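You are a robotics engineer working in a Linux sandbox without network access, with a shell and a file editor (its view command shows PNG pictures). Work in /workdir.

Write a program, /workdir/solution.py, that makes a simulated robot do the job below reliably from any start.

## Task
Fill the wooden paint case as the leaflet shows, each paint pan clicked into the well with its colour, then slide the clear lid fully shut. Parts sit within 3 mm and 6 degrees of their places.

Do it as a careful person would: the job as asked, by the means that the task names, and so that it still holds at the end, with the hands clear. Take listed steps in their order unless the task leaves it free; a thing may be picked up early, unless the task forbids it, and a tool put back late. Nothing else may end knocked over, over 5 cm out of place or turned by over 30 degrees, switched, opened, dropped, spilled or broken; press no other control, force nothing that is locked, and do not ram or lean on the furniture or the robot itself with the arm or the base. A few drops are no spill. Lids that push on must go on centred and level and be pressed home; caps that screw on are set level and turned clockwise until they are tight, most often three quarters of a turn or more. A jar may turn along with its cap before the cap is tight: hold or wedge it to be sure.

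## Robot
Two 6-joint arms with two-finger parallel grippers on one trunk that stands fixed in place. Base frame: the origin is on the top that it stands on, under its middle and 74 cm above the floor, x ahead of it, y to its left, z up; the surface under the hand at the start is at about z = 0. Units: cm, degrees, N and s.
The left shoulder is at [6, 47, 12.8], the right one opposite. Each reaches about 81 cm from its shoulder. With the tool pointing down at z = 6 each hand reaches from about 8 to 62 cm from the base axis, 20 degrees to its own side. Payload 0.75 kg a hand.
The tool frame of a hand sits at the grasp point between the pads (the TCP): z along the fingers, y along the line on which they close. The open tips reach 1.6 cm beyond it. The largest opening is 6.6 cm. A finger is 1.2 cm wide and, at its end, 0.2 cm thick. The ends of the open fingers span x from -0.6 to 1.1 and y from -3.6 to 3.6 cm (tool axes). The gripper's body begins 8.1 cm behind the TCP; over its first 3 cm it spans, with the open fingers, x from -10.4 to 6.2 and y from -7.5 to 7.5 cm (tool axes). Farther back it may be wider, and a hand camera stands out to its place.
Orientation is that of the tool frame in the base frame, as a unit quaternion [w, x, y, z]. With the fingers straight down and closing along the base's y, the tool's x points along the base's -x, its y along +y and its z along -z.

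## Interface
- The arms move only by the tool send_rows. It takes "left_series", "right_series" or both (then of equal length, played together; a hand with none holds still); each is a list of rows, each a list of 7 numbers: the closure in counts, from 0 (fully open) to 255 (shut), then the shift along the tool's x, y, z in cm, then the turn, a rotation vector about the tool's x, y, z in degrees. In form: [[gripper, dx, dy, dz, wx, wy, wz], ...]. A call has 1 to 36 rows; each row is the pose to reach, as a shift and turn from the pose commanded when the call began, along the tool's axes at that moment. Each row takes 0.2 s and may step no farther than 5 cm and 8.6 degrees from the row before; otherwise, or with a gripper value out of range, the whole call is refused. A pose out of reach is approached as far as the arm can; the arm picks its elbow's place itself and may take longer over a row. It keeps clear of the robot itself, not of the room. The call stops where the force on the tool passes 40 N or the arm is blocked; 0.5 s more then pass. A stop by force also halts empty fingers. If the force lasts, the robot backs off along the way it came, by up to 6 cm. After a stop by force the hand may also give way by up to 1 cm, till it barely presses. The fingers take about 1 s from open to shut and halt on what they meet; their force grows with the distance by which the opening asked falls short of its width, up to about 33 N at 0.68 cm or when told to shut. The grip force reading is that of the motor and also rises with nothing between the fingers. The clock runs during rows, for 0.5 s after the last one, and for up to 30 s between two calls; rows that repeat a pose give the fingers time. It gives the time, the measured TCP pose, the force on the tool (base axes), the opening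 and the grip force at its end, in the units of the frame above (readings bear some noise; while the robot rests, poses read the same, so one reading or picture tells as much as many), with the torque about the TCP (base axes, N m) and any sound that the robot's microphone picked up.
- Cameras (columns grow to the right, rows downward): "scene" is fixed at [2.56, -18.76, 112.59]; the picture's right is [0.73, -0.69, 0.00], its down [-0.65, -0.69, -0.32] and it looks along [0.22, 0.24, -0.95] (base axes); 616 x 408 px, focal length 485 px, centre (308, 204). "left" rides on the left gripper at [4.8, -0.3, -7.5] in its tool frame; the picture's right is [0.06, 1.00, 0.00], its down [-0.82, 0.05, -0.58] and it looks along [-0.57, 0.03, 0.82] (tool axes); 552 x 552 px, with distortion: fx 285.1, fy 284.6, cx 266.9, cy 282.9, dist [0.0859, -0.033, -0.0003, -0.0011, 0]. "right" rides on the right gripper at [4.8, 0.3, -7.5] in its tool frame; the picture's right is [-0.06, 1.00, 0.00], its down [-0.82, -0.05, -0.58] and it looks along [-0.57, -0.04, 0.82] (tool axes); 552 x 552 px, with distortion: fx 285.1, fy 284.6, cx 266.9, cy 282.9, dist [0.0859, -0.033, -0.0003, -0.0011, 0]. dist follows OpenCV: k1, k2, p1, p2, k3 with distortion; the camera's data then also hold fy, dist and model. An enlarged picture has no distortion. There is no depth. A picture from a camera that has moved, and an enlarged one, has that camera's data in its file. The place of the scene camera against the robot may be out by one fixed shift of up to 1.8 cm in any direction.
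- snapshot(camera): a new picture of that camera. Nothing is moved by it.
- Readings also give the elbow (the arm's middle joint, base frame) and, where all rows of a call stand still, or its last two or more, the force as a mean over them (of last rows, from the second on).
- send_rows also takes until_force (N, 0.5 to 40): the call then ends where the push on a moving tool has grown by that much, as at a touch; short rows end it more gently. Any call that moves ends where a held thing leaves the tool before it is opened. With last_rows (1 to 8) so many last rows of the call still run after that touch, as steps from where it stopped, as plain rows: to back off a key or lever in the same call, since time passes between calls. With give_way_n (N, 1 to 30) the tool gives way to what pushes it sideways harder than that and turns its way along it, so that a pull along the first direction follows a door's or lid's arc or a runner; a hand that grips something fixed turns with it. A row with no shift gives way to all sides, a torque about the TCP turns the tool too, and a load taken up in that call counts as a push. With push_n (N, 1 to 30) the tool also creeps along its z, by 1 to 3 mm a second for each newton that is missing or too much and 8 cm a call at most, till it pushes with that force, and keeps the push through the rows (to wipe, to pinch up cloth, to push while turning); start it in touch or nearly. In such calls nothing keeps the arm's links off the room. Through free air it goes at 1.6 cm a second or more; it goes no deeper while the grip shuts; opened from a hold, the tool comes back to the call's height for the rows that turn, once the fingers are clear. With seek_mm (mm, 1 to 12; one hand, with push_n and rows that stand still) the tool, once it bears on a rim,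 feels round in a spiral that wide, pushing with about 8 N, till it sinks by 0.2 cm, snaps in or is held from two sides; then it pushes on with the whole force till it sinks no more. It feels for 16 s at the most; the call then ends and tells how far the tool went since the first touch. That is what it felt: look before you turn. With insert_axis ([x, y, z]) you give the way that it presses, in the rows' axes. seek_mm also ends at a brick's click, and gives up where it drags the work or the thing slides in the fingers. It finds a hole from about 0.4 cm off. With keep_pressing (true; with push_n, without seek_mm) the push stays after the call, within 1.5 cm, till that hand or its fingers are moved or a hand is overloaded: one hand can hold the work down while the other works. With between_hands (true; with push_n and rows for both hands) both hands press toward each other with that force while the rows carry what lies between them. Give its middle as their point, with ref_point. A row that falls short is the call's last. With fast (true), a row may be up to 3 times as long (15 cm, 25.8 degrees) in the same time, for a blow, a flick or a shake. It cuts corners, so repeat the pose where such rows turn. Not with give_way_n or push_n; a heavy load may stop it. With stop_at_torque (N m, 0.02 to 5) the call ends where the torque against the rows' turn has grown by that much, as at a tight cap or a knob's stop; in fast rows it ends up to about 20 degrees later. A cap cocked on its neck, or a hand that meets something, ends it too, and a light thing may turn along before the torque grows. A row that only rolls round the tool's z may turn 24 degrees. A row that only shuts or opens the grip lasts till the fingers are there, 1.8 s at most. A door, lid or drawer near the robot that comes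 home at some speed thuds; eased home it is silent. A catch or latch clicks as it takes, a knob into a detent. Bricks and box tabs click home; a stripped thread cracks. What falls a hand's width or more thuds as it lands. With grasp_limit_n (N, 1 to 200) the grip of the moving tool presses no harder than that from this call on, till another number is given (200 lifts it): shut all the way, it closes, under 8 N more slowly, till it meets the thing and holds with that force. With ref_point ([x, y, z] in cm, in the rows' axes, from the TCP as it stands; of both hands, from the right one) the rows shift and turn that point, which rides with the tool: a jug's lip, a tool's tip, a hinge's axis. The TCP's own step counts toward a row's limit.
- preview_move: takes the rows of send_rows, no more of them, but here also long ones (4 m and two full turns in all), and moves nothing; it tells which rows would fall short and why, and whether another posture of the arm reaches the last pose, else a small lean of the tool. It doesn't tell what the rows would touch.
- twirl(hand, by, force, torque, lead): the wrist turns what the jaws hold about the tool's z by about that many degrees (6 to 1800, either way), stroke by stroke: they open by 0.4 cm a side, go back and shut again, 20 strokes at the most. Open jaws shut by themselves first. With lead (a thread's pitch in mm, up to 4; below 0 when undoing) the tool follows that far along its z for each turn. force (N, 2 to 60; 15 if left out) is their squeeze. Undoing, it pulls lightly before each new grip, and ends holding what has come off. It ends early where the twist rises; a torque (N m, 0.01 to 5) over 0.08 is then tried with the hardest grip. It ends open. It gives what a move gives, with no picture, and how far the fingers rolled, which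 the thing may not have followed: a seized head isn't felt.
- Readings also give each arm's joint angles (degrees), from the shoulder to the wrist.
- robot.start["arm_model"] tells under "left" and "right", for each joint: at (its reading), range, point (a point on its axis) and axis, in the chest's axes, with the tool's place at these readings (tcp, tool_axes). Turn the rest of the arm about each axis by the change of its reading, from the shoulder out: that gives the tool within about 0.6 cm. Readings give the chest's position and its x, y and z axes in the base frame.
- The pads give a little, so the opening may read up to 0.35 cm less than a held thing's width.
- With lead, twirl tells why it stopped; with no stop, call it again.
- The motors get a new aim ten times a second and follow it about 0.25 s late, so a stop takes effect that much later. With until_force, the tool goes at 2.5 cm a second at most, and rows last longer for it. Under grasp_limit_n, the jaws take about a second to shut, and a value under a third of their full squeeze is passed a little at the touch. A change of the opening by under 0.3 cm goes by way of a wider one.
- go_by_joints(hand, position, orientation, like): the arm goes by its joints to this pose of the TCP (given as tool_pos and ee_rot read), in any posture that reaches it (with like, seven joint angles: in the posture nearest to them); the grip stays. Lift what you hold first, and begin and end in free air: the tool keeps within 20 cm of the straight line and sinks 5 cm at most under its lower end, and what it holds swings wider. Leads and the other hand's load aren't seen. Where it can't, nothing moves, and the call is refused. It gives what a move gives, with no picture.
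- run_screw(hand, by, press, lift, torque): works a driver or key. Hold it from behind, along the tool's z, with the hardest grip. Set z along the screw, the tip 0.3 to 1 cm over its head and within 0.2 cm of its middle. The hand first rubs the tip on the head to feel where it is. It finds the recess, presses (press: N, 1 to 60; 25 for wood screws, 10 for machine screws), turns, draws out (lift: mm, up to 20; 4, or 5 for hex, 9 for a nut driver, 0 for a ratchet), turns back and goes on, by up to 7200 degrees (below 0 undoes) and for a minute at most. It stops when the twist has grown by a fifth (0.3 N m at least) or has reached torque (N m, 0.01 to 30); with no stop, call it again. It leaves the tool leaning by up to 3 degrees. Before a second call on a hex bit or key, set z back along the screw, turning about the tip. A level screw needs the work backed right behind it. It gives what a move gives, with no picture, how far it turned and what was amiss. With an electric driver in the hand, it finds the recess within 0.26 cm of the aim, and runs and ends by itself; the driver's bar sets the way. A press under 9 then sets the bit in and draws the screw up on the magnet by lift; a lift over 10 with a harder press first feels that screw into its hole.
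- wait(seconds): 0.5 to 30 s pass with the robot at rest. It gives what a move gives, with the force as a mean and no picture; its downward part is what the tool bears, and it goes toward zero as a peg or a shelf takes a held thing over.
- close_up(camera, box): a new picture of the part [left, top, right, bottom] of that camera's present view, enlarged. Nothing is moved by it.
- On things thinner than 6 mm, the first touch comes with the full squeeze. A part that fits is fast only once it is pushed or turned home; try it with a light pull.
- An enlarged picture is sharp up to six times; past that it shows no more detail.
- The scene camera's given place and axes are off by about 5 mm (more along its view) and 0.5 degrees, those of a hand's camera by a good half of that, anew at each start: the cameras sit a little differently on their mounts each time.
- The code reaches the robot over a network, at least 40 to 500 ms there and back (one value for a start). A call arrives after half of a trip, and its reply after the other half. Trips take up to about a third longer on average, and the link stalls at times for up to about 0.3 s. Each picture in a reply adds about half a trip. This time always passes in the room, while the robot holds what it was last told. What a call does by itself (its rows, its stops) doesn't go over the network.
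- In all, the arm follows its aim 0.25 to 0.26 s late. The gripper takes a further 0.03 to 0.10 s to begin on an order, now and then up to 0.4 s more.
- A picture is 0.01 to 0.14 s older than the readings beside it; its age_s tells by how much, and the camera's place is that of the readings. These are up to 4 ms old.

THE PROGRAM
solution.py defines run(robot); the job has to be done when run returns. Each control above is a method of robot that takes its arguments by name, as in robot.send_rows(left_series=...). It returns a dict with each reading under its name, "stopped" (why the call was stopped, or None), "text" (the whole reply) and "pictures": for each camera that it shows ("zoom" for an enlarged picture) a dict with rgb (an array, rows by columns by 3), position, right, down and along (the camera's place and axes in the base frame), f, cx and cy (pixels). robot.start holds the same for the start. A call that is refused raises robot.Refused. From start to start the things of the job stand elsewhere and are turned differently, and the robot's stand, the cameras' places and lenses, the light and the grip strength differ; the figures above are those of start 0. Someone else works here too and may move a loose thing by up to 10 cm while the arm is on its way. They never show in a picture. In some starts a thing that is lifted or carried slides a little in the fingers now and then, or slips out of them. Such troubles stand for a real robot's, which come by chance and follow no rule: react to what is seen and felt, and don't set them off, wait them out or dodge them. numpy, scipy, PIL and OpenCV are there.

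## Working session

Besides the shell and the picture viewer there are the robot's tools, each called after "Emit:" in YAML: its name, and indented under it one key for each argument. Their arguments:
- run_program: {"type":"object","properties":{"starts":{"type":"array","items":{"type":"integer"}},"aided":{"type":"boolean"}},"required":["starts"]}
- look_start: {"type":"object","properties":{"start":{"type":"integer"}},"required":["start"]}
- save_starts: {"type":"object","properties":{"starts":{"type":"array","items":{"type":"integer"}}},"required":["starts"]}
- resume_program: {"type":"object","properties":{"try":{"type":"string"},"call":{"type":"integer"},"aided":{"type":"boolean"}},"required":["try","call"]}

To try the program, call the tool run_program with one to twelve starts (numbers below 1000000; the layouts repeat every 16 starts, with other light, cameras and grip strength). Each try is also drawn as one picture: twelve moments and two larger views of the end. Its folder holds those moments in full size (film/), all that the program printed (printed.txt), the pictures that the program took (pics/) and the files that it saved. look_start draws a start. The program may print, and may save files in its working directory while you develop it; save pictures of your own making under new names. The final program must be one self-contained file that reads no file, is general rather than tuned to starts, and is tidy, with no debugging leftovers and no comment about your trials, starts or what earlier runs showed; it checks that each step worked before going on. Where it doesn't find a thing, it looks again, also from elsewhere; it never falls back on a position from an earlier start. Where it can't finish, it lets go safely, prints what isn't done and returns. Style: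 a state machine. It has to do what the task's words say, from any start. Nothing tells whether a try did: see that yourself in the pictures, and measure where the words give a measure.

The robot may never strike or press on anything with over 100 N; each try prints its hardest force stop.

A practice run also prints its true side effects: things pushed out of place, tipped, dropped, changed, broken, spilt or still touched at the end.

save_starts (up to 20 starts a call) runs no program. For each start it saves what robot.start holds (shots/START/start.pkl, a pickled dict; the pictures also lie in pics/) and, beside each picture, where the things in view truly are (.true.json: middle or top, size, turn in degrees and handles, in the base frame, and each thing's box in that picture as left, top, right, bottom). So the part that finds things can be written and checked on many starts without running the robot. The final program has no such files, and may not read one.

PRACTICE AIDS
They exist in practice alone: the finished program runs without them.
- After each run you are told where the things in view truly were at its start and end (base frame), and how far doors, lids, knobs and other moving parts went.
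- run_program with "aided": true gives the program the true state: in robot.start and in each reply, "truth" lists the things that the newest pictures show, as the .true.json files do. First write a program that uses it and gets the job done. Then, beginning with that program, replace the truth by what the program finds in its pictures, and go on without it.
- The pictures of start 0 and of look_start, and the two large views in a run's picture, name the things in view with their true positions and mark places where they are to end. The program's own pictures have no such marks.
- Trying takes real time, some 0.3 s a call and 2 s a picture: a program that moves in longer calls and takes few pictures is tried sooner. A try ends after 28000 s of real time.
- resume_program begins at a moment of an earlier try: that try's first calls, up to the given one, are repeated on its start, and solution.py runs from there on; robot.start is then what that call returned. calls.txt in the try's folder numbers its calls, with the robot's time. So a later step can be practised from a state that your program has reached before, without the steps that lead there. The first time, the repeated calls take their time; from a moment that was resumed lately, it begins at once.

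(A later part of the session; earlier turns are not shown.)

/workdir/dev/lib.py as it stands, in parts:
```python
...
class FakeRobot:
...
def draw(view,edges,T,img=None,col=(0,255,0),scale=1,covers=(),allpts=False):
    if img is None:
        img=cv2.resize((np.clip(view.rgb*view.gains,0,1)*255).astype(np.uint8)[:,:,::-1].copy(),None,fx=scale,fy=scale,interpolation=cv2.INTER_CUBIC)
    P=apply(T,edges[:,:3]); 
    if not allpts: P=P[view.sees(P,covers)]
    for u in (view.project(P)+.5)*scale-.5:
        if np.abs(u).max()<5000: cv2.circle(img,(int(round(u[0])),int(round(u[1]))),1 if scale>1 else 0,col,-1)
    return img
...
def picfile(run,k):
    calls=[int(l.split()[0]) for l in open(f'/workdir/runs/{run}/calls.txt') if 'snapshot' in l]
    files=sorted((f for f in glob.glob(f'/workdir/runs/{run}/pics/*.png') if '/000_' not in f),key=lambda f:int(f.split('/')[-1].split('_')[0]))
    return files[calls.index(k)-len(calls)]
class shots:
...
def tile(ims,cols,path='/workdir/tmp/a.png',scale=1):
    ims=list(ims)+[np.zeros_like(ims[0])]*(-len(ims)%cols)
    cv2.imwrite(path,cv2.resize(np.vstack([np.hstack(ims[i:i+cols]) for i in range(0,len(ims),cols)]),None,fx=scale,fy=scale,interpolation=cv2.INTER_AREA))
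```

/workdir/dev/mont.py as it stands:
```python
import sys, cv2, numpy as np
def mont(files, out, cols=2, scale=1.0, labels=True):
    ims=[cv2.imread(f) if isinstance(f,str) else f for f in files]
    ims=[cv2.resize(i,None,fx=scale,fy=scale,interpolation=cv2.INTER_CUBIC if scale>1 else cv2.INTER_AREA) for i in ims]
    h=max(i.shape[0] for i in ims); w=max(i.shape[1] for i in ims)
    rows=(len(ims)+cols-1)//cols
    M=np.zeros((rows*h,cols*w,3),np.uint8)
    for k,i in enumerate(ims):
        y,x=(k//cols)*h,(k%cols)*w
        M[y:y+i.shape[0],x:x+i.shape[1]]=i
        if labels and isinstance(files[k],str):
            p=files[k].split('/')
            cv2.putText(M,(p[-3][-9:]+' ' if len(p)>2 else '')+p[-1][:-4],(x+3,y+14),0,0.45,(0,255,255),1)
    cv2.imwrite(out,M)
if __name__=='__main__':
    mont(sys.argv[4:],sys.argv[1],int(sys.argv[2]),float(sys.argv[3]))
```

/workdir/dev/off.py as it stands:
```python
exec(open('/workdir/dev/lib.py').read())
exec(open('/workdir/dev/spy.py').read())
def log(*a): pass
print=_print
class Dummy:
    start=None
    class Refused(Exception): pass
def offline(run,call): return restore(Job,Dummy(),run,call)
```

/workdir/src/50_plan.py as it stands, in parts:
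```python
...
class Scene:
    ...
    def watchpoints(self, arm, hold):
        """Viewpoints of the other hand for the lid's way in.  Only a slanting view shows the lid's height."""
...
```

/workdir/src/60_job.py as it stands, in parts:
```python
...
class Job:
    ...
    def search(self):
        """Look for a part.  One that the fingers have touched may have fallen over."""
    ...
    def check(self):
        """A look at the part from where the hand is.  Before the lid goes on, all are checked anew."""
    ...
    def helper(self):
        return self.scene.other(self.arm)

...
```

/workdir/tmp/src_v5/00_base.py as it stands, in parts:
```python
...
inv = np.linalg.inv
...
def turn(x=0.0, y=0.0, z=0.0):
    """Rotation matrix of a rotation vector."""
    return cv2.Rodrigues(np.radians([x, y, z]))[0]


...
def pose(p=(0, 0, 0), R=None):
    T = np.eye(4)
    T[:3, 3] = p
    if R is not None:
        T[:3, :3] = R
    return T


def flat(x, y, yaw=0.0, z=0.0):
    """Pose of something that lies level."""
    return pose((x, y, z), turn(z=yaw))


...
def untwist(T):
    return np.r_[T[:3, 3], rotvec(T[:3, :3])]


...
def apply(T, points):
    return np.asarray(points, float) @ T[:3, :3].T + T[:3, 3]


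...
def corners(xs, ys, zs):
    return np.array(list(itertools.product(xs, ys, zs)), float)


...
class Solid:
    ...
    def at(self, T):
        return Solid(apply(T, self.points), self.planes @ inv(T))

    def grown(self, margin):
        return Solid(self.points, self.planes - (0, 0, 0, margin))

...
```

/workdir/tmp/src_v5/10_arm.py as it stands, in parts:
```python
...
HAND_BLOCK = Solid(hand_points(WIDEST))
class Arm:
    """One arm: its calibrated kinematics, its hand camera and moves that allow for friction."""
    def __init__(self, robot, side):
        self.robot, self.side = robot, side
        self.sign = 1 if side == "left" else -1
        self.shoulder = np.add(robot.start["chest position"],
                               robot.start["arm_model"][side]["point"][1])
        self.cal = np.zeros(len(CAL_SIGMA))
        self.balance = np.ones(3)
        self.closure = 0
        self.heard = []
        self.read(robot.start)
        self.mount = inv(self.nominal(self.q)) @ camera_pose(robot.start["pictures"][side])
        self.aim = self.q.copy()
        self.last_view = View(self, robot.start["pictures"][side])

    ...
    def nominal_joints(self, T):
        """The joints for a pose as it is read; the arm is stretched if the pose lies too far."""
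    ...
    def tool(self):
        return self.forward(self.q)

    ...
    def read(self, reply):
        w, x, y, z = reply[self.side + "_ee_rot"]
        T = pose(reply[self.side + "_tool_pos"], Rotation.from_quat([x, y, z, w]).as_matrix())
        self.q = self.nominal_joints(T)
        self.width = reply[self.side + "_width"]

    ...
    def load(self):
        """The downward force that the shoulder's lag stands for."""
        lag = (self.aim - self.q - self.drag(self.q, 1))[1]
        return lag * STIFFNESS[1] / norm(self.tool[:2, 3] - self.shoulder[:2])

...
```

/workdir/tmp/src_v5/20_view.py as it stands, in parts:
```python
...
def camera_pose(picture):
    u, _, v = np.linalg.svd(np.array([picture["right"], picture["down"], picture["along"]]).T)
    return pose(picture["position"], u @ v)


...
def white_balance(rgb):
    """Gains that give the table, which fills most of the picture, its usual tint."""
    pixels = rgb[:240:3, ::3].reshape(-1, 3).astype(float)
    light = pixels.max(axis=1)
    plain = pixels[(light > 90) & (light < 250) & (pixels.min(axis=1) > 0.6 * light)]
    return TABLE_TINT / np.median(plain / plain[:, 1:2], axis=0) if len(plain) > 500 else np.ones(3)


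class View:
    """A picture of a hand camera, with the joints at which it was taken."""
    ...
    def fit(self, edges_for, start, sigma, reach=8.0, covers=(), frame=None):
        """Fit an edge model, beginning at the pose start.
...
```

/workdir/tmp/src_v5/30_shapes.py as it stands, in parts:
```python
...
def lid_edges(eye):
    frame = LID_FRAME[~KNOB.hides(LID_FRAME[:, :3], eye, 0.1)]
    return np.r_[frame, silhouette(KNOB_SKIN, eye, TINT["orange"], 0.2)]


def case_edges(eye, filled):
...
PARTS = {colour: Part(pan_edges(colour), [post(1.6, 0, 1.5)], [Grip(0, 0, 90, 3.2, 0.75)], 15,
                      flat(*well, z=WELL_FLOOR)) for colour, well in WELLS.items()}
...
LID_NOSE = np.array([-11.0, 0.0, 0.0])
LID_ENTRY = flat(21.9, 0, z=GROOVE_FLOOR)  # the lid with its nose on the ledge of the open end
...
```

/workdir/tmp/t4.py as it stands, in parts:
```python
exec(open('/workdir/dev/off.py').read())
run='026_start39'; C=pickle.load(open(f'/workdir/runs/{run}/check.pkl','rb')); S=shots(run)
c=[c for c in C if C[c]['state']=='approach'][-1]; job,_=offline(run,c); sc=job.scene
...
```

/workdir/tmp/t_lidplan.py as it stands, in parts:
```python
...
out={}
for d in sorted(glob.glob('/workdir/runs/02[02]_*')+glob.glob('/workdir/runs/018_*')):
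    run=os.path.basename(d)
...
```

Emit:
run_program:
  starts: [34,48,40,41,42,43]

```text
start 34: the program ran to its end; ended at 669 s after 401 calls; force stops 0; side effects: none; picture: runs/027_start34/film.png
truly, at the start (base frame, cm): wooden paint case middle [34.1, 9.2, 2.2], turned 95.0 degrees; mixing palette middle [15.4, -15.6, 0.8], turned 177.0 degrees; paint brush middle [15.7, 20.2, 0.6], turned -70.0 degrees; eraser middle [7.3, -11.7, 0.8], turned -4.0 degrees; clear sliding lid middle [34.1, -22.0, 1.1], turned -95.0 degrees; yellow paint pan middle [39.4, 32.0, 0.8], turned 88.0 degrees; orange paint pan middle [8.3, 28.9, 0.8], turned 112.0 degrees; red paint pan middle [24.3, 31.9, 0.8], turned -126.0 degrees; purple paint pan middle [36.5, 26.2, 0.8], turned -110.0 degrees; blue paint pan middle [19.3, 39.4, 0.8], turned -99.0 degrees; green paint pan middle [45.4, 25.3, 0.8], turned 59.0 degrees; leaflet middle [60.7, 9.4, 13.3], turned -92.0 degrees
truly, at the end (base frame, cm): wooden paint case middle [34.1, 9.2, 2.2], turned 95.0 degrees; mixing palette middle [31.5, 16.6, 2.5], turned 95.0 degrees; paint brush middle [39.4, 6.6, 2.5], turned 95.0 degrees; eraser middle [38.4, 17.1, 2.5], turned 95.0 degrees; clear sliding lid middle [34.2, 9.6, 4.5], turned 95.0 degrees; yellow paint pan middle [30.4, 1.5, 2.5], turned 76.0 degrees; orange paint pan middle [30.0, 6.5, 2.5], turned -170.0 degrees; red paint pan middle [29.5, 11.4, 2.5], turned -100.0 degrees; purple paint pan middle [35.4, 1.9, 2.5], turned -144.0 degrees; blue paint pan middle [35.0, 6.9, 2.5], turned -114.0 degrees; green paint pan middle [34.5, 11.9, 2.5], turned 83.0 degrees; taped stock carton middle [63.5, -40.0, 6.5], turned -88.0 degrees
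The case is filled and its lid is shut.

start 48: the program ran to its end; ended at 672 s after 377 calls; force stops 0; side effects: none; picture: runs/027_start48/film.png
truly, at the start (base frame, cm): wooden paint case middle [37.6, 20.8, 2.2], turned 89.0 degrees; mixing palette middle [28.3, 1.2, 0.8], turned 92.0 degrees; paint brush middle [16.3, 4.4, 0.6], turned 91.0 degrees; eraser middle [11.9, -12.7, 0.8], turned -67.0 degrees; clear sliding lid middle [34.1, -29.5, 1.1], turned 77.0 degrees; yellow paint pan middle [58.4, 33.3, 0.8], turned 155.0 degrees; red paint pan middle [20.2, 33.6, 0.8], turned 61.0 degrees; purple paint pan middle [15.8, 20.7, 0.8], turned -42.0 degrees; blue paint pan middle [37.2, 38.9, 0.8], turned -159.0 degrees; green paint pan middle [24.2, 23.5, 0.8], turned -110.0 degrees; leaflet middle [58.5, -0.1, 13.3], turned -91.0 degrees
truly, at the end (base frame, cm): wooden paint case middle [37.7, 20.7, 2.2], turned 89.0 degrees; mixing palette middle [35.9, 28.4, 2.5], turned 89.0 degrees; paint brush middle [42.5, 17.9, 2.5], turned 89.0 degrees; eraser middle [42.7, 28.1, 2.5], turned -91.0 degrees; clear sliding lid middle [37.7, 21.2, 4.5], turned 89.0 degrees; yellow paint pan middle [33.2, 13.5, 2.5], turned 168.0 degrees; orange paint pan middle [33.2, 18.5, 2.5], turned 175.0 degrees; red paint pan middle [33.3, 23.5, 2.5], turned 91.0 degrees; purple paint pan middle [38.1, 13.4, 2.5], turned -69.0 degrees; blue paint pan middle [38.2, 18.4, 2.5], turned 73.0 degrees; green paint pan middle [38.3, 23.4, 2.5], turned -108.0 degrees; taped stock carton middle [63.5, -40.0, 6.5], turned -88.0 degrees
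The case is filled and its lid is shut.

start 40: the program ran to its end; ended at 574 s after 392 calls; force stops 0; side effects: none; picture: runs/027_start40/film.png
truly, at the start (base frame, cm): wooden paint case middle [33.8, 3.2, 2.2], turned -78.0 degrees; mixing palette middle [12.8, -7.1, 0.8], turned 24.0 degrees; paint brush middle [13.5, 17.8, 0.6], turned 86.0 degrees; eraser middle [8.1, -24.3, 0.8], turned 6.0 degrees; clear sliding lid middle [28.7, -28.3, 1.1], turned -164.0 degrees; yellow paint pan middle [24.4, 32.2, 0.8], turned -56.0 degrees; orange paint pan middle [43.2, 24.2, 0.8], turned 110.0 degrees; red paint pan middle [31.3, 38.8, 0.8], turned 81.0 degrees; purple paint pan middle [13.3, 6.2, 0.8], turned -122.0 degrees; green paint pan middle [36.2, 29.6, 0.8], turned 45.0 degrees; leaflet middle [59.8, -1.1, 13.3], turned -94.0 degrees
truly, at the end (base frame, cm): wooden paint case middle [33.8, 3.2, 2.2], turned -78.0 degrees; mixing palette middle [37.3, -3.9, 2.5], turned 102.0 degrees; eraser middle [30.5, -5.2, 2.5], turned 101.0 degrees; clear sliding lid middle [33.9, 2.7, 4.5], turned -78.0 degrees; yellow paint pan middle [36.7, 11.2, 2.5], turned -57.0 degrees; orange paint pan middle [37.7, 6.3, 2.5], turned 134.0 degrees; red paint pan middle [38.7, 1.4, 2.5], turned -85.0 degrees; green paint pan middle [33.8, 0.4, 2.5], turned 48.0 degrees; taped stock carton middle [63.5, -45.0, 6.5], turned -88.0 degrees
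Trouble: the right arm was stopped on its way.
The case is filled and its lid is shut.

start 41: the program ran to its end; ended at 570 s after 375 calls; force stops 0; side effects: none; picture: runs/027_start41/film.png
truly, at the start (base frame, cm): wooden paint case middle [36.9, 3.0, 2.2], turned -101.0 degrees; mixing palette middle [19.0, 5.0, 0.8], turned -97.0 degrees; paint brush middle [11.6, 17.7, 0.6], turned 94.0 degrees; eraser middle [13.7, -1.9, 0.8], turned 66.0 degrees; clear sliding lid middle [29.9, -33.0, 1.1], turned 168.0 degrees; yellow paint pan middle [28.8, 24.0, 0.8], turned 64.0 degrees; orange paint pan middle [45.3, 22.1, 0.8], turned -89.0 degrees; red paint pan middle [21.6, 12.5, 0.8], turned -5.0 degrees; purple paint pan middle [35.4, 26.7, 0.8], turned -3.0 degrees; blue paint pan middle [22.9, 24.6, 0.8], turned 94.0 degrees; green paint pan middle [37.2, 34.0, 0.8], turned -32.0 degrees; leaflet middle [60.6, 3.0, 13.3], turned -93.0 degrees
truly, at the end (base frame, cm): wooden paint case middle [36.9, 3.0, 2.2], turned -100.0 degrees; mixing palette middle [37.3, -4.9, 2.5], turned -100.0 degrees; paint brush middle [32.6, 6.7, 2.5], turned -100.0 degrees; eraser middle [30.7, -3.4, 2.5], turned 80.0 degrees; clear sliding lid middle [36.9, 2.6, 4.5], turned -100.0 degrees; yellow paint pan middle [42.6, 9.4, 2.5], turned 56.0 degrees; orange paint pan middle [41.7, 4.5, 2.5], turned -35.0 degrees; red paint pan middle [40.8, -0.4, 2.5], turned 2.0 degrees; purple paint pan middle [37.7, 10.3, 2.5], turned -64.0 degrees; blue paint pan middle [36.7, 5.4, 2.5], turned 89.0 degrees; green paint pan middle [35.8, 0.5, 2.5], turned -56.0 degrees; taped stock carton middle [63.5, -45.0, 6.5], turned -88.0 degrees
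The case is filled and its lid is shut.

start 42: the program ran to its end; ended at 501 s after 381 calls; force stops 0; side effects: none; picture: runs/027_start42/film.png
truly, at the start (base frame, cm): wooden paint case middle [35.3, 0.5, 2.2], turned -92.0 degrees; mixing palette middle [11.7, -5.0, 0.8], turned -127.0 degrees; paint brush middle [22.8, 22.8, 0.6], turned -9.0 degrees; eraser middle [20.3, -22.7, 0.8], turned -148.0 degrees; clear sliding lid middle [38.3, -26.3, 1.1], turned -111.0 degrees; yellow paint pan middle [18.8, 28.5, 0.8], turned 95.0 degrees; orange paint pan middle [14.8, 12.5, 0.8], turned 4.0 degrees; red paint pan middle [36.5, 18.7, 0.8], turned 43.0 degrees; purple paint pan middle [34.1, 25.7, 0.8], turned 64.0 degrees; blue paint pan middle [40.5, 32.2, 0.8], turned 10.0 degrees; green paint pan middle [45.0, 19.7, 0.8], turned 121.0 degrees; leaflet middle [60.7, 10.5, 13.3], turned -89.0 degrees
truly, at the end (base frame, cm): wooden paint case middle [35.3, 0.5, 2.2], turned -92.0 degrees; mixing palette middle [36.9, -7.3, 2.5], turned -92.0 degrees; paint brush middle [30.5, 3.4, 2.5], turned -92.0 degrees; eraser middle [30.1, -6.9, 2.5], turned -92.0 degrees; clear sliding lid middle [35.4, 0.1, 4.5], turned -92.0 degrees; orange paint pan middle [39.8, 2.7, 2.5], turned 43.0 degrees; red paint pan middle [39.6, -2.3, 2.5], turned -40.0 degrees; purple paint pan middle [35.0, 7.8, 2.5], turned 9.0 degrees; blue paint pan middle [34.8, 2.8, 2.5], turned -6.0 degrees; green paint pan middle [34.6, -2.1, 2.5], turned 99.0 degrees; taped stock carton middle [63.5, -45.0, 6.5], turned -88.0 degrees
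The case is filled and its lid is shut.

start 43: the program ran to its end; ended at 702 s after 443 calls; force stops 0; side effects: none; picture: runs/027_start43/film.png
truly, at the start (base frame, cm): wooden paint case middle [36.3, 5.0, 2.2], turned -89.0 degrees; mixing palette middle [23.3, 4.8, 0.8], turned 7.0 degrees; paint brush middle [13.5, -4.8, 0.6], turned 93.0 degrees; eraser middle [3.6, -8.9, 0.8], turned -84.0 degrees; clear sliding lid middle [32.8, -25.0, 1.1], turned -129.0 degrees; yellow paint pan middle [21.0, 32.0, 0.8], turned -89.0 degrees; orange paint pan middle [4.7, 10.5, 0.8], turned -91.0 degrees; red paint pan middle [48.4, 21.4, 0.8], turned -18.0 degrees; purple paint pan middle [41.1, 23.0, 0.8], turned -135.0 degrees; blue paint pan middle [19.4, 19.7, 0.8], turned -166.0 degrees; green paint pan middle [21.7, 26.9, 0.8], turned -166.0 degrees; leaflet middle [60.6, -4.6, 13.3], turned -89.0 degrees
truly, at the end (base frame, cm): wooden paint case middle [36.4, 5.1, 2.2], turned -89.0 degrees; mixing palette middle [38.5, -2.5, 2.5], turned 91.0 degrees; paint brush middle [31.5, 7.8, 2.5], turned -89.0 degrees; eraser middle [31.6, -2.6, 2.5], turned 91.0 degrees; clear sliding lid middle [36.4, 4.6, 4.5], turned -89.0 degrees; yellow paint pan middle [40.6, 12.4, 2.5], turned -130.0 degrees; orange paint pan middle [40.7, 7.4, 2.5], turned -136.0 degrees; red paint pan middle [40.8, 2.5, 2.5], turned 23.0 degrees; purple paint pan middle [35.6, 12.3, 2.5], turned 168.0 degrees; blue paint pan middle [35.7, 7.3, 2.5], turned -144.0 degrees; green paint pan middle [35.8, 2.3, 2.5], turned -164.0 degrees; taped stock carton middle [63.5, -45.0, 6.5], turned -88.0 degrees
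Trouble: the case and the lid are not seen where they should be.
Trouble: the case and the lid are not seen where they should be.
Trouble: the case and the lid are not seen where they should be.
Trouble: the case and the lid are not seen where they should be.
The case is filled and its lid is shut.
```

```bash
cd /workdir; cp solution.py tmp/final_v1.py; cp -r src tmp/src_v6; ls runs/027_start43 runs/027_start43/film; tail -125 runs/027_start43/calls.txt | cut -c1-110 | grep -n "snapshot\|stop" | head -60; grep -n -i "stop\|reach" runs/027_start40/calls.txt | cut -c1-250
```

```text
runs/027_start43:
calls.txt
film
film.png
pics
printed.txt
solution.py

runs/027_start43/film:
00_0s.png
01_26s.png
02_63s.png
03_87s.png
04_133s.png
05_168s.png
06_238s.png
07_294s.png
08_365s.png
09_461s.png
10_631s.png
11_702s.png
9:327 490.9 s snapshot
12:330 497.6 s snapshot
15:333 503.6 s snapshot
22:340 511.8 s snapshot
24:342 514.8 s snapshot
26:344 519.2 s snapshot
32:350 530.6 s snapshot
33:351 530.9 s snapshot
35:353 535.2 s snapshot
37:355 539.9 s snapshot
43:361 552.2 s snapshot
54:372 568.1 s snapshot
56:374 572.9 s snapshot
63:381 581.0 s snapshot
65:383 586.5 s snapshot
67:385 591.1 s snapshot
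73:391 602.2 s snapshot
74:392 602.5 s snapshot
76:394 606.6 s snapshot
78:396 611.3 s snapshot
84:402 623.6 s snapshot
92:410 636.8 s snapshot
94:412 641.6 s snapshot
100:418 649.0 s snapshot
102:420 654.2 s snapshot
104:422 658.8 s snapshot
106:424 660.6 s snapshot
108:426 662.4 s snapshot
110:428 665.0 s snapshot
112:430 668.2 s snapshot
122:440 693.0 s snapshot
```

View /workdir/runs/027_start40/film.png

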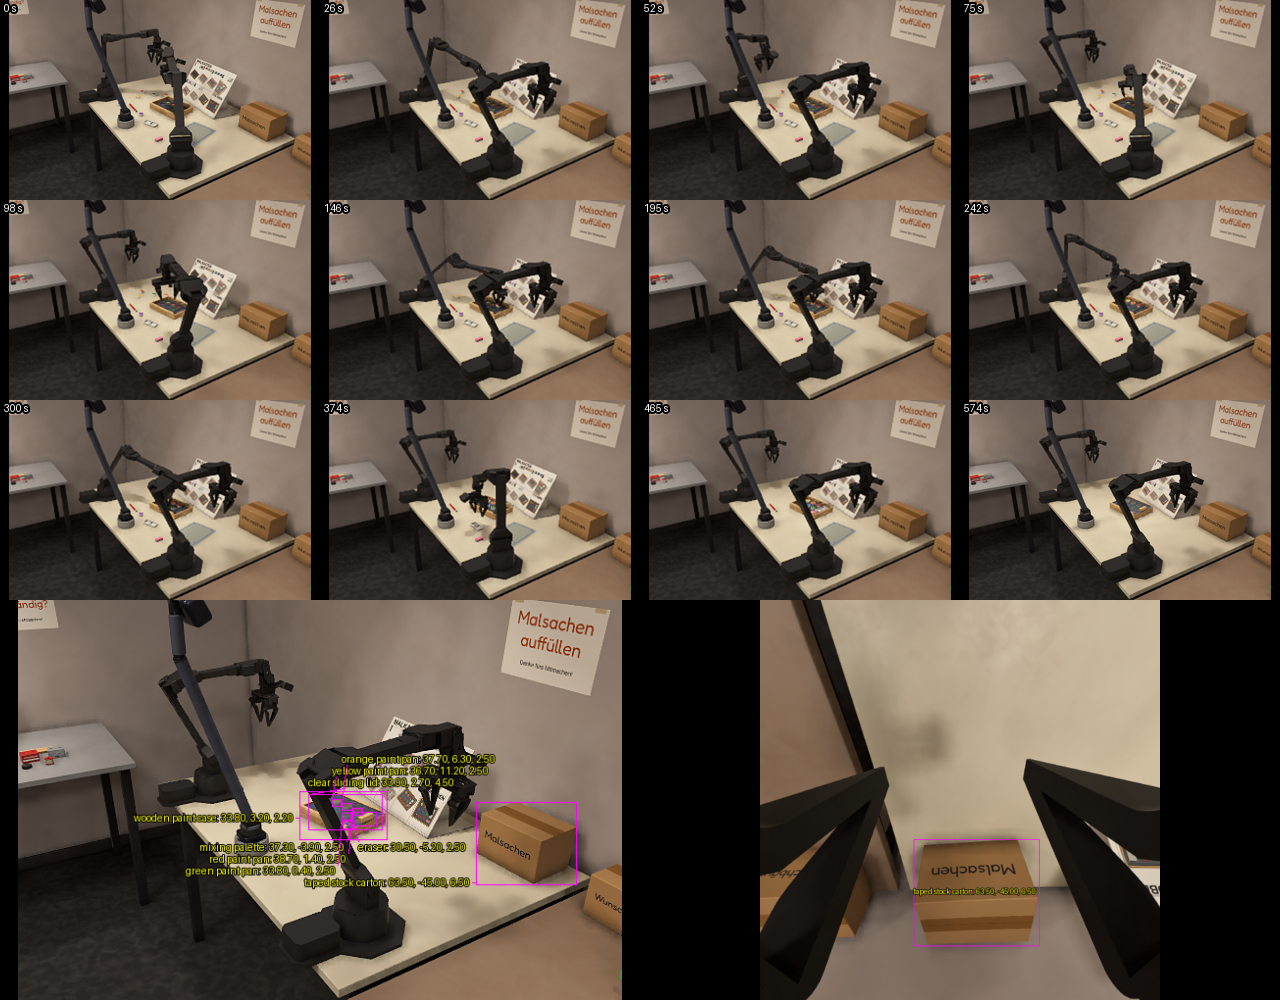

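```bash
cd /workdir; cat > tmp/t5.py <<'E'
exec(open('/workdir/dev/lib.py').read())
ims=[cv2.imread(sorted(glob.glob(f'/workdir/runs/027_start{s}/pics/*.png'),key=lambda f:int(f.split('/')[-1].split('_')[0]))[-1]) for s in (40,42)]
ims+=[cv2.imread(picfile('027_start43',k)) for k in (342,344,353,355,383,385,422)]
tile(ims,3,scale=0.8)
E
python3 tmp/t5.py; sed -n '336,346p' runs/027_start43/calls.txt | cut -c1-200; ls runs/027_start43/pics | tail -4
```

```text
336 507.5 s send_rows
337 508.4 s send_rows
338 509.9 s send_rows
339 511.6 s send_rows
340 511.8 s snapshot
341 514.5 s send_rows
342 514.8 s snapshot
343 519.0 s send_rows
344 519.2 s snapshot
345 520.2 s go_by_joints
346 521.1 s go_by_joints
477_left.json
477_left.png
487_right.json
487_right.png
```

View /workdir/tmp/a.png

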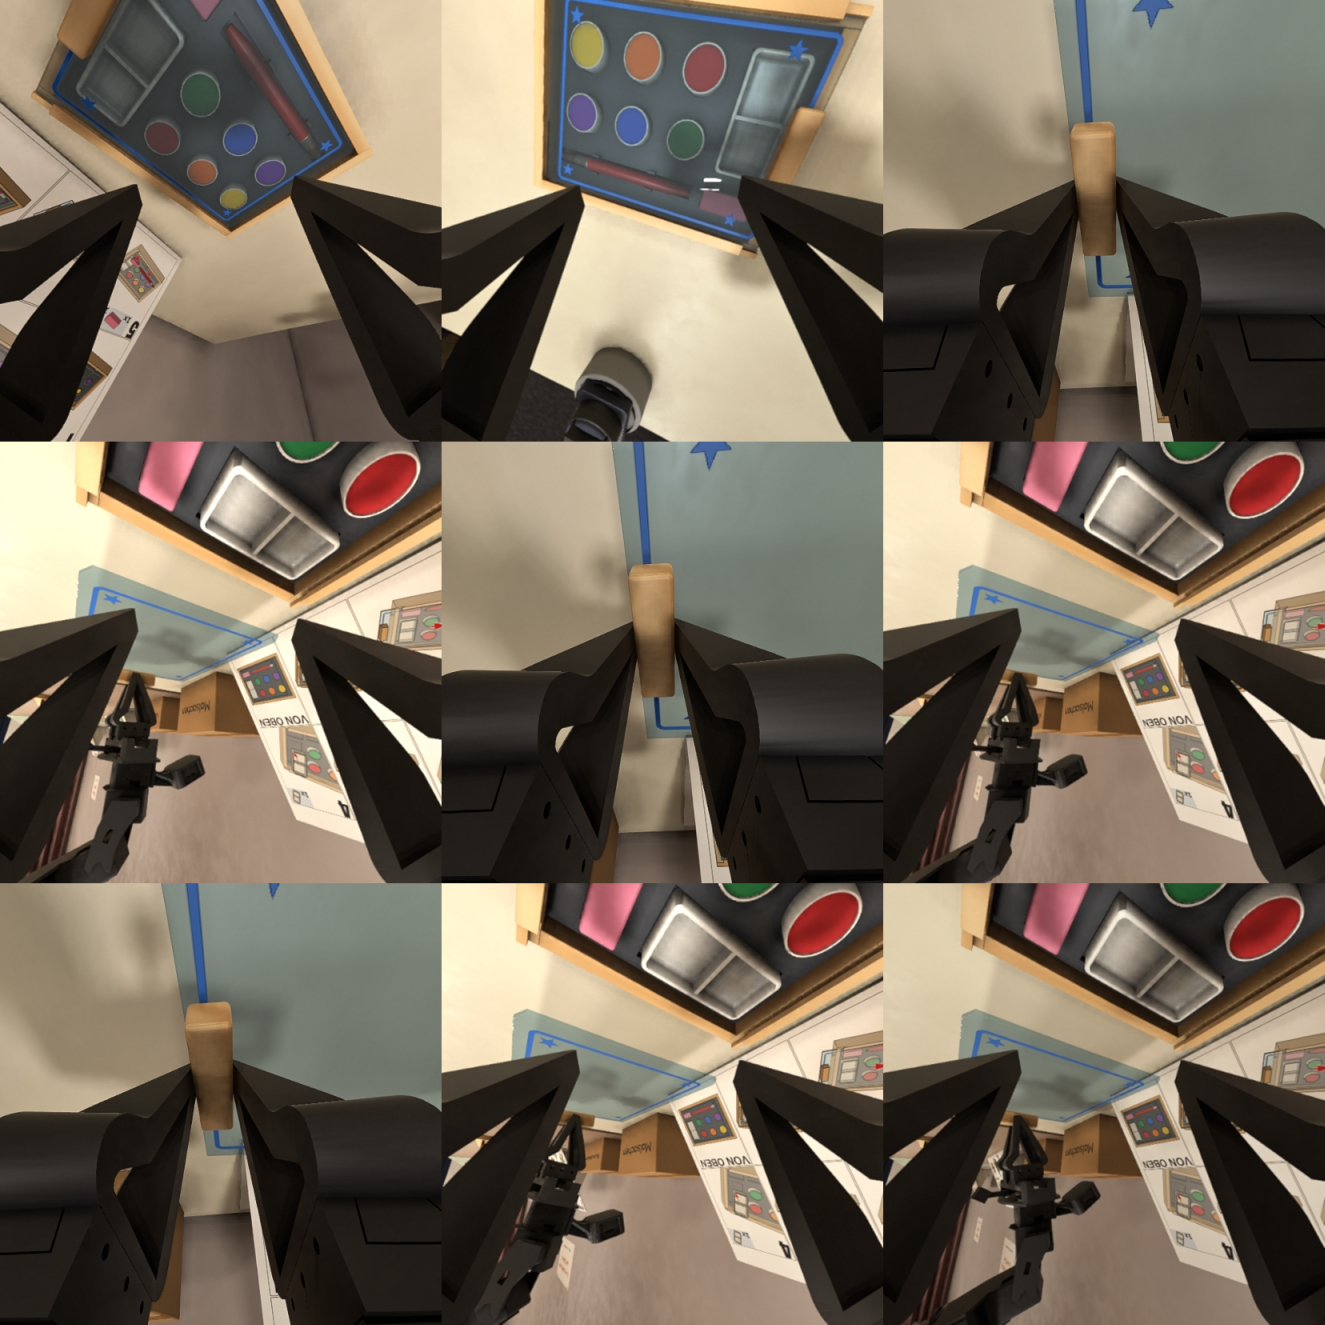

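```bash
cd /workdir; cat > tmp/t6.py <<'E'
exec(open('/workdir/dev/off.py').read())
import json,os
for k in (344,385,422):
    j=json.load(open(picfile('027_start43',k).replace('.png','.json'))); print(k,apply(inv(flat(36.4,5.1,-89)),j['position']),np.round(j['along'],2))
for d in sorted(glob.glob('/workdir/runs/02[02]_*')+glob.glob('/workdir/runs/018_*')):
    run=os.path.basename(d)
    if not os.path.exists(d+'/check.pkl'): continue
    C=pickle.load(open(d+'/check.pkl','rb'))
    for c in [c for c in C if C[c]['state']=='lay_lid'][:1]:
        job,_=offline(run,c); sc=job.scene
        o=sorted(sc.watchpoints(job.arm,job.hold),key=lambda o:o[0])
        print(run,len(o),*['%.1f %s'%(c,(inv(sc.case)@T@job.helper.mount)[:3,3].round(0)) for c,T in o[:4]],sep=' | ')
E
python3 tmp/t6.py
```

```text
344 [-1.2  -6.65 16.18] [ 0.51 -0.78 -0.35]
385 [-1.16 -6.64 16.22] [ 0.52 -0.78 -0.35]
422 [-1.19 -6.78 16.14] [ 0.52 -0.78 -0.35]
018_start1 | 51 | 3.5 [-2.  0. 22.] | 3.8 [-5.  0. 19.] | 4.1 [-5.  0. 26.] | 4.4 [ 0. -6. 28.]
018_start10 | 55 | 4.1 [ 2. -5. 19.] | 4.1 [-1. -7. 16.] | 4.2 [-3. -4. 27.] | 4.3 [-0. -6. 22.]
018_start12 | 47 | 4.1 [-2. -5. 16.] | 4.3 [-1. -5. 22.] | 4.4 [-8. -7. 22.] | 4.5 [-1. -1. 23.]
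018_start13 | 53 | 3.8 [ 0. -1. 29.] | 4.1 [-5. -1. 19.] | 4.1 [ 6.  5. 30.] | 4.1 [-5. -1. 26.]
018_start14 | 42 | 4.4 [-8. -7. 22.] | 4.4 [-2. -5. 16.] | 4.6 [-5. -6. 19.] | 4.8 [-5. -2. 20.]
018_start15 | 45 | 3.8 [ 2. -5. 19.] | 4.1 [-1. -7. 16.] | 4.2 [ 1. -2. 24.] | 4.3 [-3. -3. 27.]
018_start3 | 45 | 4.3 [-1. -6. 22.] | 4.5 [-1. -2. 23.] | 4.6 [ 3.  0. 30.] | 4.6 [-1. -6. 16.]
018_start8 | 43 | 4.3 [-1. -4. 22.] | 4.4 [-8. -6. 22.] | 4.5 [-1. -0. 23.] | 4.6 [-5. -5. 19.]
018_start9 | 36 | 4.2 [-3. -6. 27.] | 4.3 [  2. -12.  27.] | 4.3 [ 1. -8. 22.] | 4.4 [ 1. -4. 24.]
020_start16 | 14 | 5.4 [-11.   9.  18.] | 5.6 [-9. 12. 19.] | 5.7 [-11.   5.  19.] | 6.4 [-4. 10. 25.]
020_start18 | 42 | 4.6 [-4.  8. 19.] | 4.8 [-4.  4. 20.] | 4.9 [-2.  2. 28.] | 4.9 [-1.  6. 16.]
020_start20 | 45 | 3.8 [ 2. -5. 19.] | 4.1 [-1. -6. 16.] | 4.2 [ 1. -2. 24.] | 4.3 [-3. -3. 27.]
020_start21 | 47 | 3.9 [ 5. -1. 25.] | 4.2 [ 1. -3. 24.] | 4.2 [-3. -5. 27.] | 4.3 [  1. -12.  27.]
020_start22 | 42 | 4.2 [  2. -12.  27.] | 4.3 [-2. -6. 27.] | 4.3 [ 1. -8. 22.] | 4.5 [ 0. -5. 23.]
020_start25 | 35 | 3.9 [ 5. -1. 25.] | 4.2 [-3. -6. 27.] | 4.3 [  2. -12.  27.] | 4.3 [ 1. -8. 22.]
020_start27 | 45 | 3.8 [ 2. -5. 19.] | 4.1 [-1. -7. 16.] | 4.3 [-3. -4. 27.] | 4.3 [  0. -11.  27.]
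020_start30 | 42 | 4.1 [-2. -5. 16.] | 4.4 [-8. -7. 22.] | 4.6 [-5. -6. 19.] | 4.8 [-5. -2. 20.]
022_start32 | 12 | 5.3 [-11.   9.  18.] | 5.5 [-9. 12. 19.] | 6.4 [-4. 10. 25.] | 6.4 [-11.   5.  19.]
022_start33 | 50 | 3.8 [-5. -1. 19.] | 4.1 [-2. -5. 22.] | 4.1 [-5. -1. 26.] | 4.4 [ 1. -6. 28.]
022_start35 | 44 | 4.3 [-1. -6. 22.] | 4.5 [-1. -2. 23.] | 4.6 [ 3.  0. 30.] | 4.6 [-8. -5. 23.]
022_start36 | 45 | 3.8 [ 2. -5. 19.] | 4.1 [-1. -6. 16.] | 4.2 [ 1. -2. 24.] | 4.3 [-3. -3. 27.]
022_start37 | 45 | 3.8 [ 2. -5. 19.] | 4.2 [-3. -3. 27.] | 4.3 [  0. -10.  27.] | 4.3 [-1. -6. 16.]
022_start38 | 28 | 4.4 [  2. -18.  22.] | 4.6 [ -1. -15.  23.] | 4.6 [ 3. -6. 24.] | 4.8 [ 4. -7. 29.]
```

```bash
cd /workdir; cat > tmp/t7.py <<'E'
exec(open('/workdir/dev/off.py').read())
import json,os
st=pickle.load(open('/workdir/shots/43/start.pkl','rb'))
def view(run,k,side='left'):
    f=picfile(run,k); j=json.load(open(f.replace('.png','.json'))); j['rgb']=cv2.imread(f)[:,:,::-1].copy()
    a=Arm(FakeRobot(st),side); a.q=a.nominal_joints(camera_pose(j)@inv(a.mount)); a.width=6.6
    a.balance=white_balance(cv2.imread(picfile(run,7 if side=='left' else 9))[:,:,::-1]) if 0 else np.ones(3)
    return View(a,j)
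filled=set(PARTS)-{'lid'}; ims=[]
for k in (344,385,422):
    v=view('027_start43',k); best=None
    for dx,dy,dz in corners((-1,0,1),(-1,0,1),(-1,0,1)):
        g=flat(36.4+dx,5.1+dy,-89,dz)
        parts=[s.at(g@PARTS[n].seat).grown(-.25) for n in filled for s in PARTS[n].solids]
        f=v.fit(lambda e:case_edges(e,filled),g,[1.5,1.5,2,4,4,5],14,parts)
        if best is None or f.count>best.count: best=f
    g=best.pose; parts=[s.at(g@PARTS[n].seat).grown(-.25) for n in filled for s in PARTS[n].solids]
    f=v.fit(lambda e:case_edges(e,filled),g,[0.6, 0.6, 0.07, 0.25, 0.25, 3],9,parts)
    L=max((v.fit(lid_edges,g@LID_ENTRY@flat(1.5+a,b,z=2.2+c),[0.5, 0.5, 0.4, 1.5, 2.5, 1.5],14) for a,b,c in corners((-1,0,1),(0,),(-.7,0,.7))),key=lambda f:f.count)
    print(k,untwist(g),f.score,f.count,'lid',untwist(inv(g@LID_ENTRY)@L.pose),L.score,L.count)
    im=draw(v,case_edges(apply(inv(g),v.eye),filled),g,covers=parts); ims.append(draw(v,lid_edges(apply(inv(L.pose),v.eye)),L.pose,im,(0,0,255)))
tile(ims,3)
E
python3 tmp/t7.py; grep -h "watch case" runs/02[02]_*/log.txt | python3 -c "
import sys,re
for l in sys.stdin:
    m=re.search(r'float64\(([\d.]+)\), (\d+)\) lid .*\] ([\d.]+) (\d+)',l)
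    print('%s/%s,%s/%s'%m.groups() if m else 'None',end=' ')"
```

```text
344 [ 35.59   6.07  -0.19  -2.09   1.89 -86.13] 0.8826086956521739 203 lid [ 1.75  0.13  2.6  -0.48  1.63  0.1 ] 0.7643312101910829 240
385 [ 35.56   6.08  -0.2   -2.07   1.91 -86.12] 0.9043478260869565 208 lid [ 1.77 -0.18  2.8  -1.31  2.37 -0.51] 0.7411003236245954 229
422 [ 35.6    6.07  -0.21  -2.14   1.93 -86.16] 0.8793103448275862 204 lid [ 1.87  0.02  2.54 -0.76  1.82  0.04] 0.7539936102236422 236
0.95/249,0.61/213 0.94/244,0.73/279 0.88/227,0.78/313 0.92/238,0.78/326 0.94/243,0.82/338 0.99/171,0.85/241 0.99/168,0.92/282 0.99/168,0.93/296 0.95/158,0.94/317 0.98/163,0.97/364 0.96/167,0.92/254 0.87/150,0.95/283 0.92/158,0.96/281 0.91/156,0.95/285 0.91/155,0.94/296 0.87/147,0.99/298 0.99/257,1.0/219 0.97/252,1.0/297 0.99/257,1.0/346 0.87/223,1.0/354 0.98/251,1.0/338 0.98/339,0.97/288 0.96/329,0.99/363 0.95/328,0.99/363 0.99/337,0.99/385 0.96/331,0.99/384 0.96/331,0.99/385 0.96/216,0.76/195 0.9/202,0.99/296 0.92/205,1.0/339 0.96/216,1.0/344 0.92/207,0.99/333 0.91/203,1.0/312 0.97/171,0.87/223 0.97/169,0.94/262 0.97/169,0.96/269 0.95/165,0.95/270 0.91/158,0.97/293 0.95/165,0.99/287 0.94/170,0.83/236 0.96/171,0.93/293 0.98/172,0.94/297 0.98/171,0.93/301 0.87/151,0.93/314 0.95/164,0.95/336 0.94/270,0.58/195 0.95/271,0.7/254 0.95/271,0.7/265 0.95/271,0.72/273 0.89/273,0.76/300 0.91/259,0.78/323 0.89/249,0.91/353 0.96/247,0.92/382 0.96/245,0.93/385 0.94/238,0.9/374 None 0.89/250,0.89/327 0.89/247,0.91/359 0.88/243,0.89/364 0.89/243,0.92/377 0.92/231,0.92/380 None None 0.95/475,1.0/147 0.96/479,0.93/167 0.96/478,0.92/172 0.95/473,0.93/171 0.9/451,0.85/187 0.88/437,0.76/196 0.89/258,0.88/299 0.96/255,0.89/314 0.92/244,0.9/323 0.9/232,0.91/332 0.88/222,0.91/346 0.98/267,0.94/274 0.98/268,0.98/306 0.95/260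,0.97/305 0.97/265,0.98/310 0.93/251,0.99/330 0.76/207,0.99/338 0.99/214,0.89/228 0.94/200,0.97/267 0.98/207,0.96/270 0.89/188,0.97/292 0.7/146,0.99/277 0.98/241,0.82/210 0.95/232,0.95/258 0.95/232,0.97/268 0.85/205,0.98/292 0.68/162,0.98/285 0.88/464,1.0/170 0.88/469,1.0/201 0.89/471,1.0/207 0.87/463,1.0/246 0.91/482,0.99/295 
```

View /workdir/tmp/a.png

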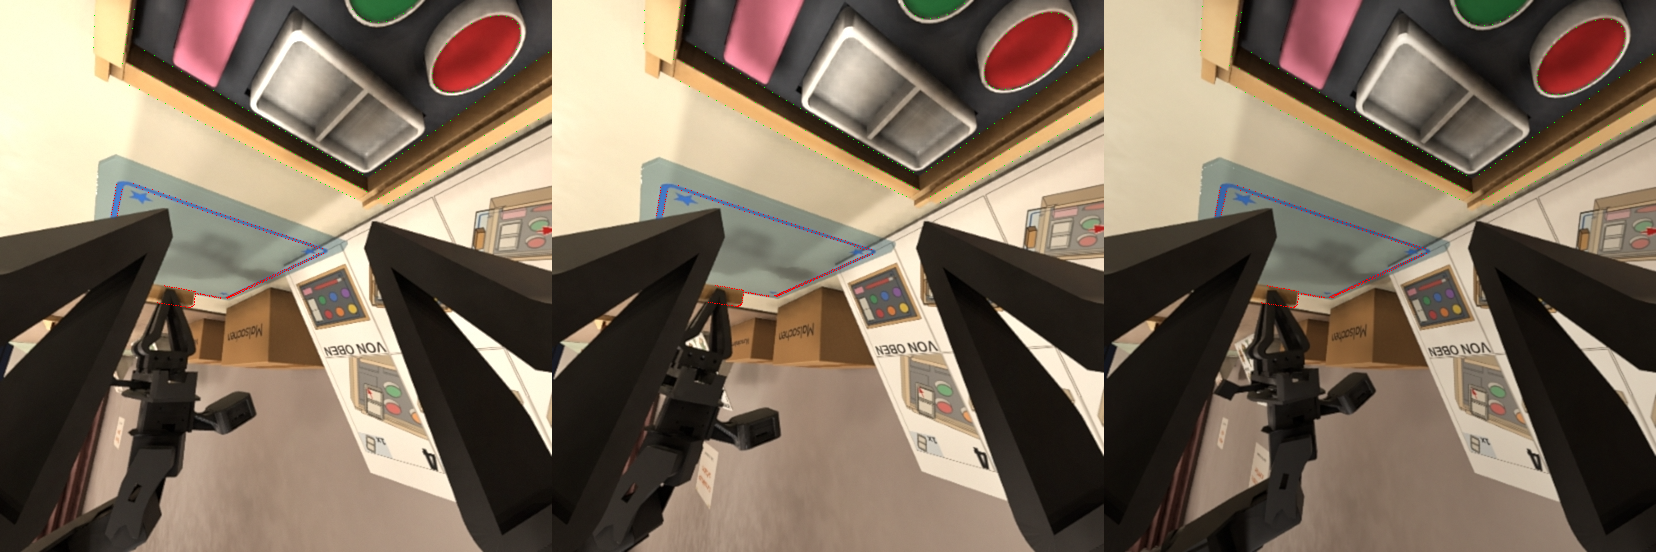

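```bash
cd /workdir; cat > tmp/t8.py <<'E'
exec(open('/workdir/dev/off.py').read())
import os
for d in sorted(glob.glob('/workdir/runs/02[02]_*')+glob.glob('/workdir/runs/018_*')):
    run=os.path.basename(d)
    if not os.path.exists(d+'/check.pkl'): continue
    C=pickle.load(open(d+'/check.pkl','rb')); S=shots(run)
    for c in [c for c in C if C[c]['state']=='lay_lid']:
        job,_=offline(run,c)
        if c+1 not in S.d: continue
        v=S[c+1]; sc=job.scene; cov=[HAND_BLOCK.at(job.arm.tool)]; T=job.arm.tool@job.hold
        F=[v.fit(lid_edges,T@pose((10,0,0),turn(y=a))@pose((-10,0,0)),[0.5, 0.5, 0.4, 1.5, 2.5, 1.5],14,cov) for a in (0,2,-2,4,-4)]
        b=max(F,key=lambda f:f.score)
        print(run,c,apply(inv(sc.case),v.eye).round(0),np.array([f.score for f in F]),b.count,apply(inv(T)@b.pose,LID_NOSE)-LID_NOSE)
E
python3 tmp/t8.py
```

```text
018_start1 425 [-2. -0. 22.] [0.9  0.9  0.65 0.9  0.65] 352 [-0.04 -0.19  0.93]
018_start10 339 [ 2. -5. 19.] [0.84 0.84 0.6  0.84 0.59] 218 [ 0.1  -0.31  0.98]
018_start12 353 [-2. -5. 16.] [0.81 0.83 0.57 0.82 0.56] 242 [ 0.01 -0.17  1.07]
018_start13 411 [ 1. -1. 29.] [0.93 0.9  0.93 0.89 0.61] 361 [ 0.17 -0.08  0.7 ]
018_start14 778 [-8. -7. 22.] [0.83 0.81 0.59 0.81 0.59] 251 [0.09 0.13 0.97]
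018_start15 356 [ 2. -5. 19.] [0.63 0.79 0.57 0.8  0.58] 198 [ 0.21 -0.14  0.96]
018_start3 593 [-0. -6. 23.] [0.95 0.95 0.81 0.95 0.64] 259 [ 0.07 -0.17  0.8 ]
018_start8 381 [-1. -4. 22.] [0.85 0.85 0.6  0.85 0.6 ] 250 [0.19 0.07 0.97]
018_start9 371 [-3. -6. 27.] [0.92 0.92 0.92 0.92 0.65] 351 [0.04 0.42 0.79]
020_start16 562 [-11.   9.  17.] [0.61 0.61 0.54 0.62 0.54] 216 [-0.26  0.21  1.21]
020_start18 490 [-3.  8. 18.] [0.85 0.85 0.55 0.85 0.54] 241 [0.12 0.44 1.03]
020_start20 479 [ 2. -5. 19.] [0.92 0.92 0.71 0.93 0.71] 256 [0.04 0.15 0.57]
020_start21 355 [ 4. -1. 25.] [1.   1.   1.   1.   0.74] 219 [ 0.19 -0.11  0.54]
020_start22 333 [  3. -12.  27.] [0.97 0.97 0.97 0.97 0.97] 288 [-0.06  0.05  1.07]
020_start25 359 [ 4. -1. 25.] [0.76 0.98 0.76 0.98 0.66] 194 [0.07 0.36 1.01]
020_start27 363 [ 1. -6. 19.] [0.87 0.87 0.6  0.89 0.61] 225 [-0.01  0.14  1.13]
020_start30 388 [-2. -5. 16.] [0.83 0.82 0.53 0.82 0.55] 236 [0.06 0.12 0.88]
022_start32 513 [-11.   9.  18.] [0.58 0.57 0.52 0.59 0.52] 198 [-0.26  0.07  1.19]
022_start33 497 [-6. -1. 19.] [0.91 0.9  0.59 0.9  0.59] 353 [ 0.02 -0.37  0.88]
022_start33 526 [-6. -2. 19.] [0.89 0.9  0.61 0.88 0.6 ] 328 [ 0.14 -0.18  1.05]
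022_start33 573 [-6. -2. 19.] [0.87 0.86 0.6  0.86 0.6 ] 322 [ 0.16 -0.32  0.86]
022_start33 590 [11. -3. 23.] [1. 1. 1. 1. 1.] 147 [0.12 0.1  0.4 ]
022_start33 653 [-6. -2. 19.] [0.88 0.88 0.63 0.88 0.63] 299 [ 0.27 -0.45  0.71]
022_start35 425 [-1. -6. 22.] [0.94 0.95 0.94 0.96 0.62] 280 [-0.14  0.12  0.96]
022_start36 685 [ 2. -5. 19.] [0.89 0.89 0.6  0.9  0.6 ] 231 [0.1  0.06 1.02]
022_start37 409 [ 1. -5. 19.] [0.82 0.82 0.59 0.82 0.58] 210 [ 0.24 -0.37  0.77]
022_start38 620 [14. -3. 31.] [1. 1. 1. 1. 1.] 170 [0.14 0.04 0.56]
```

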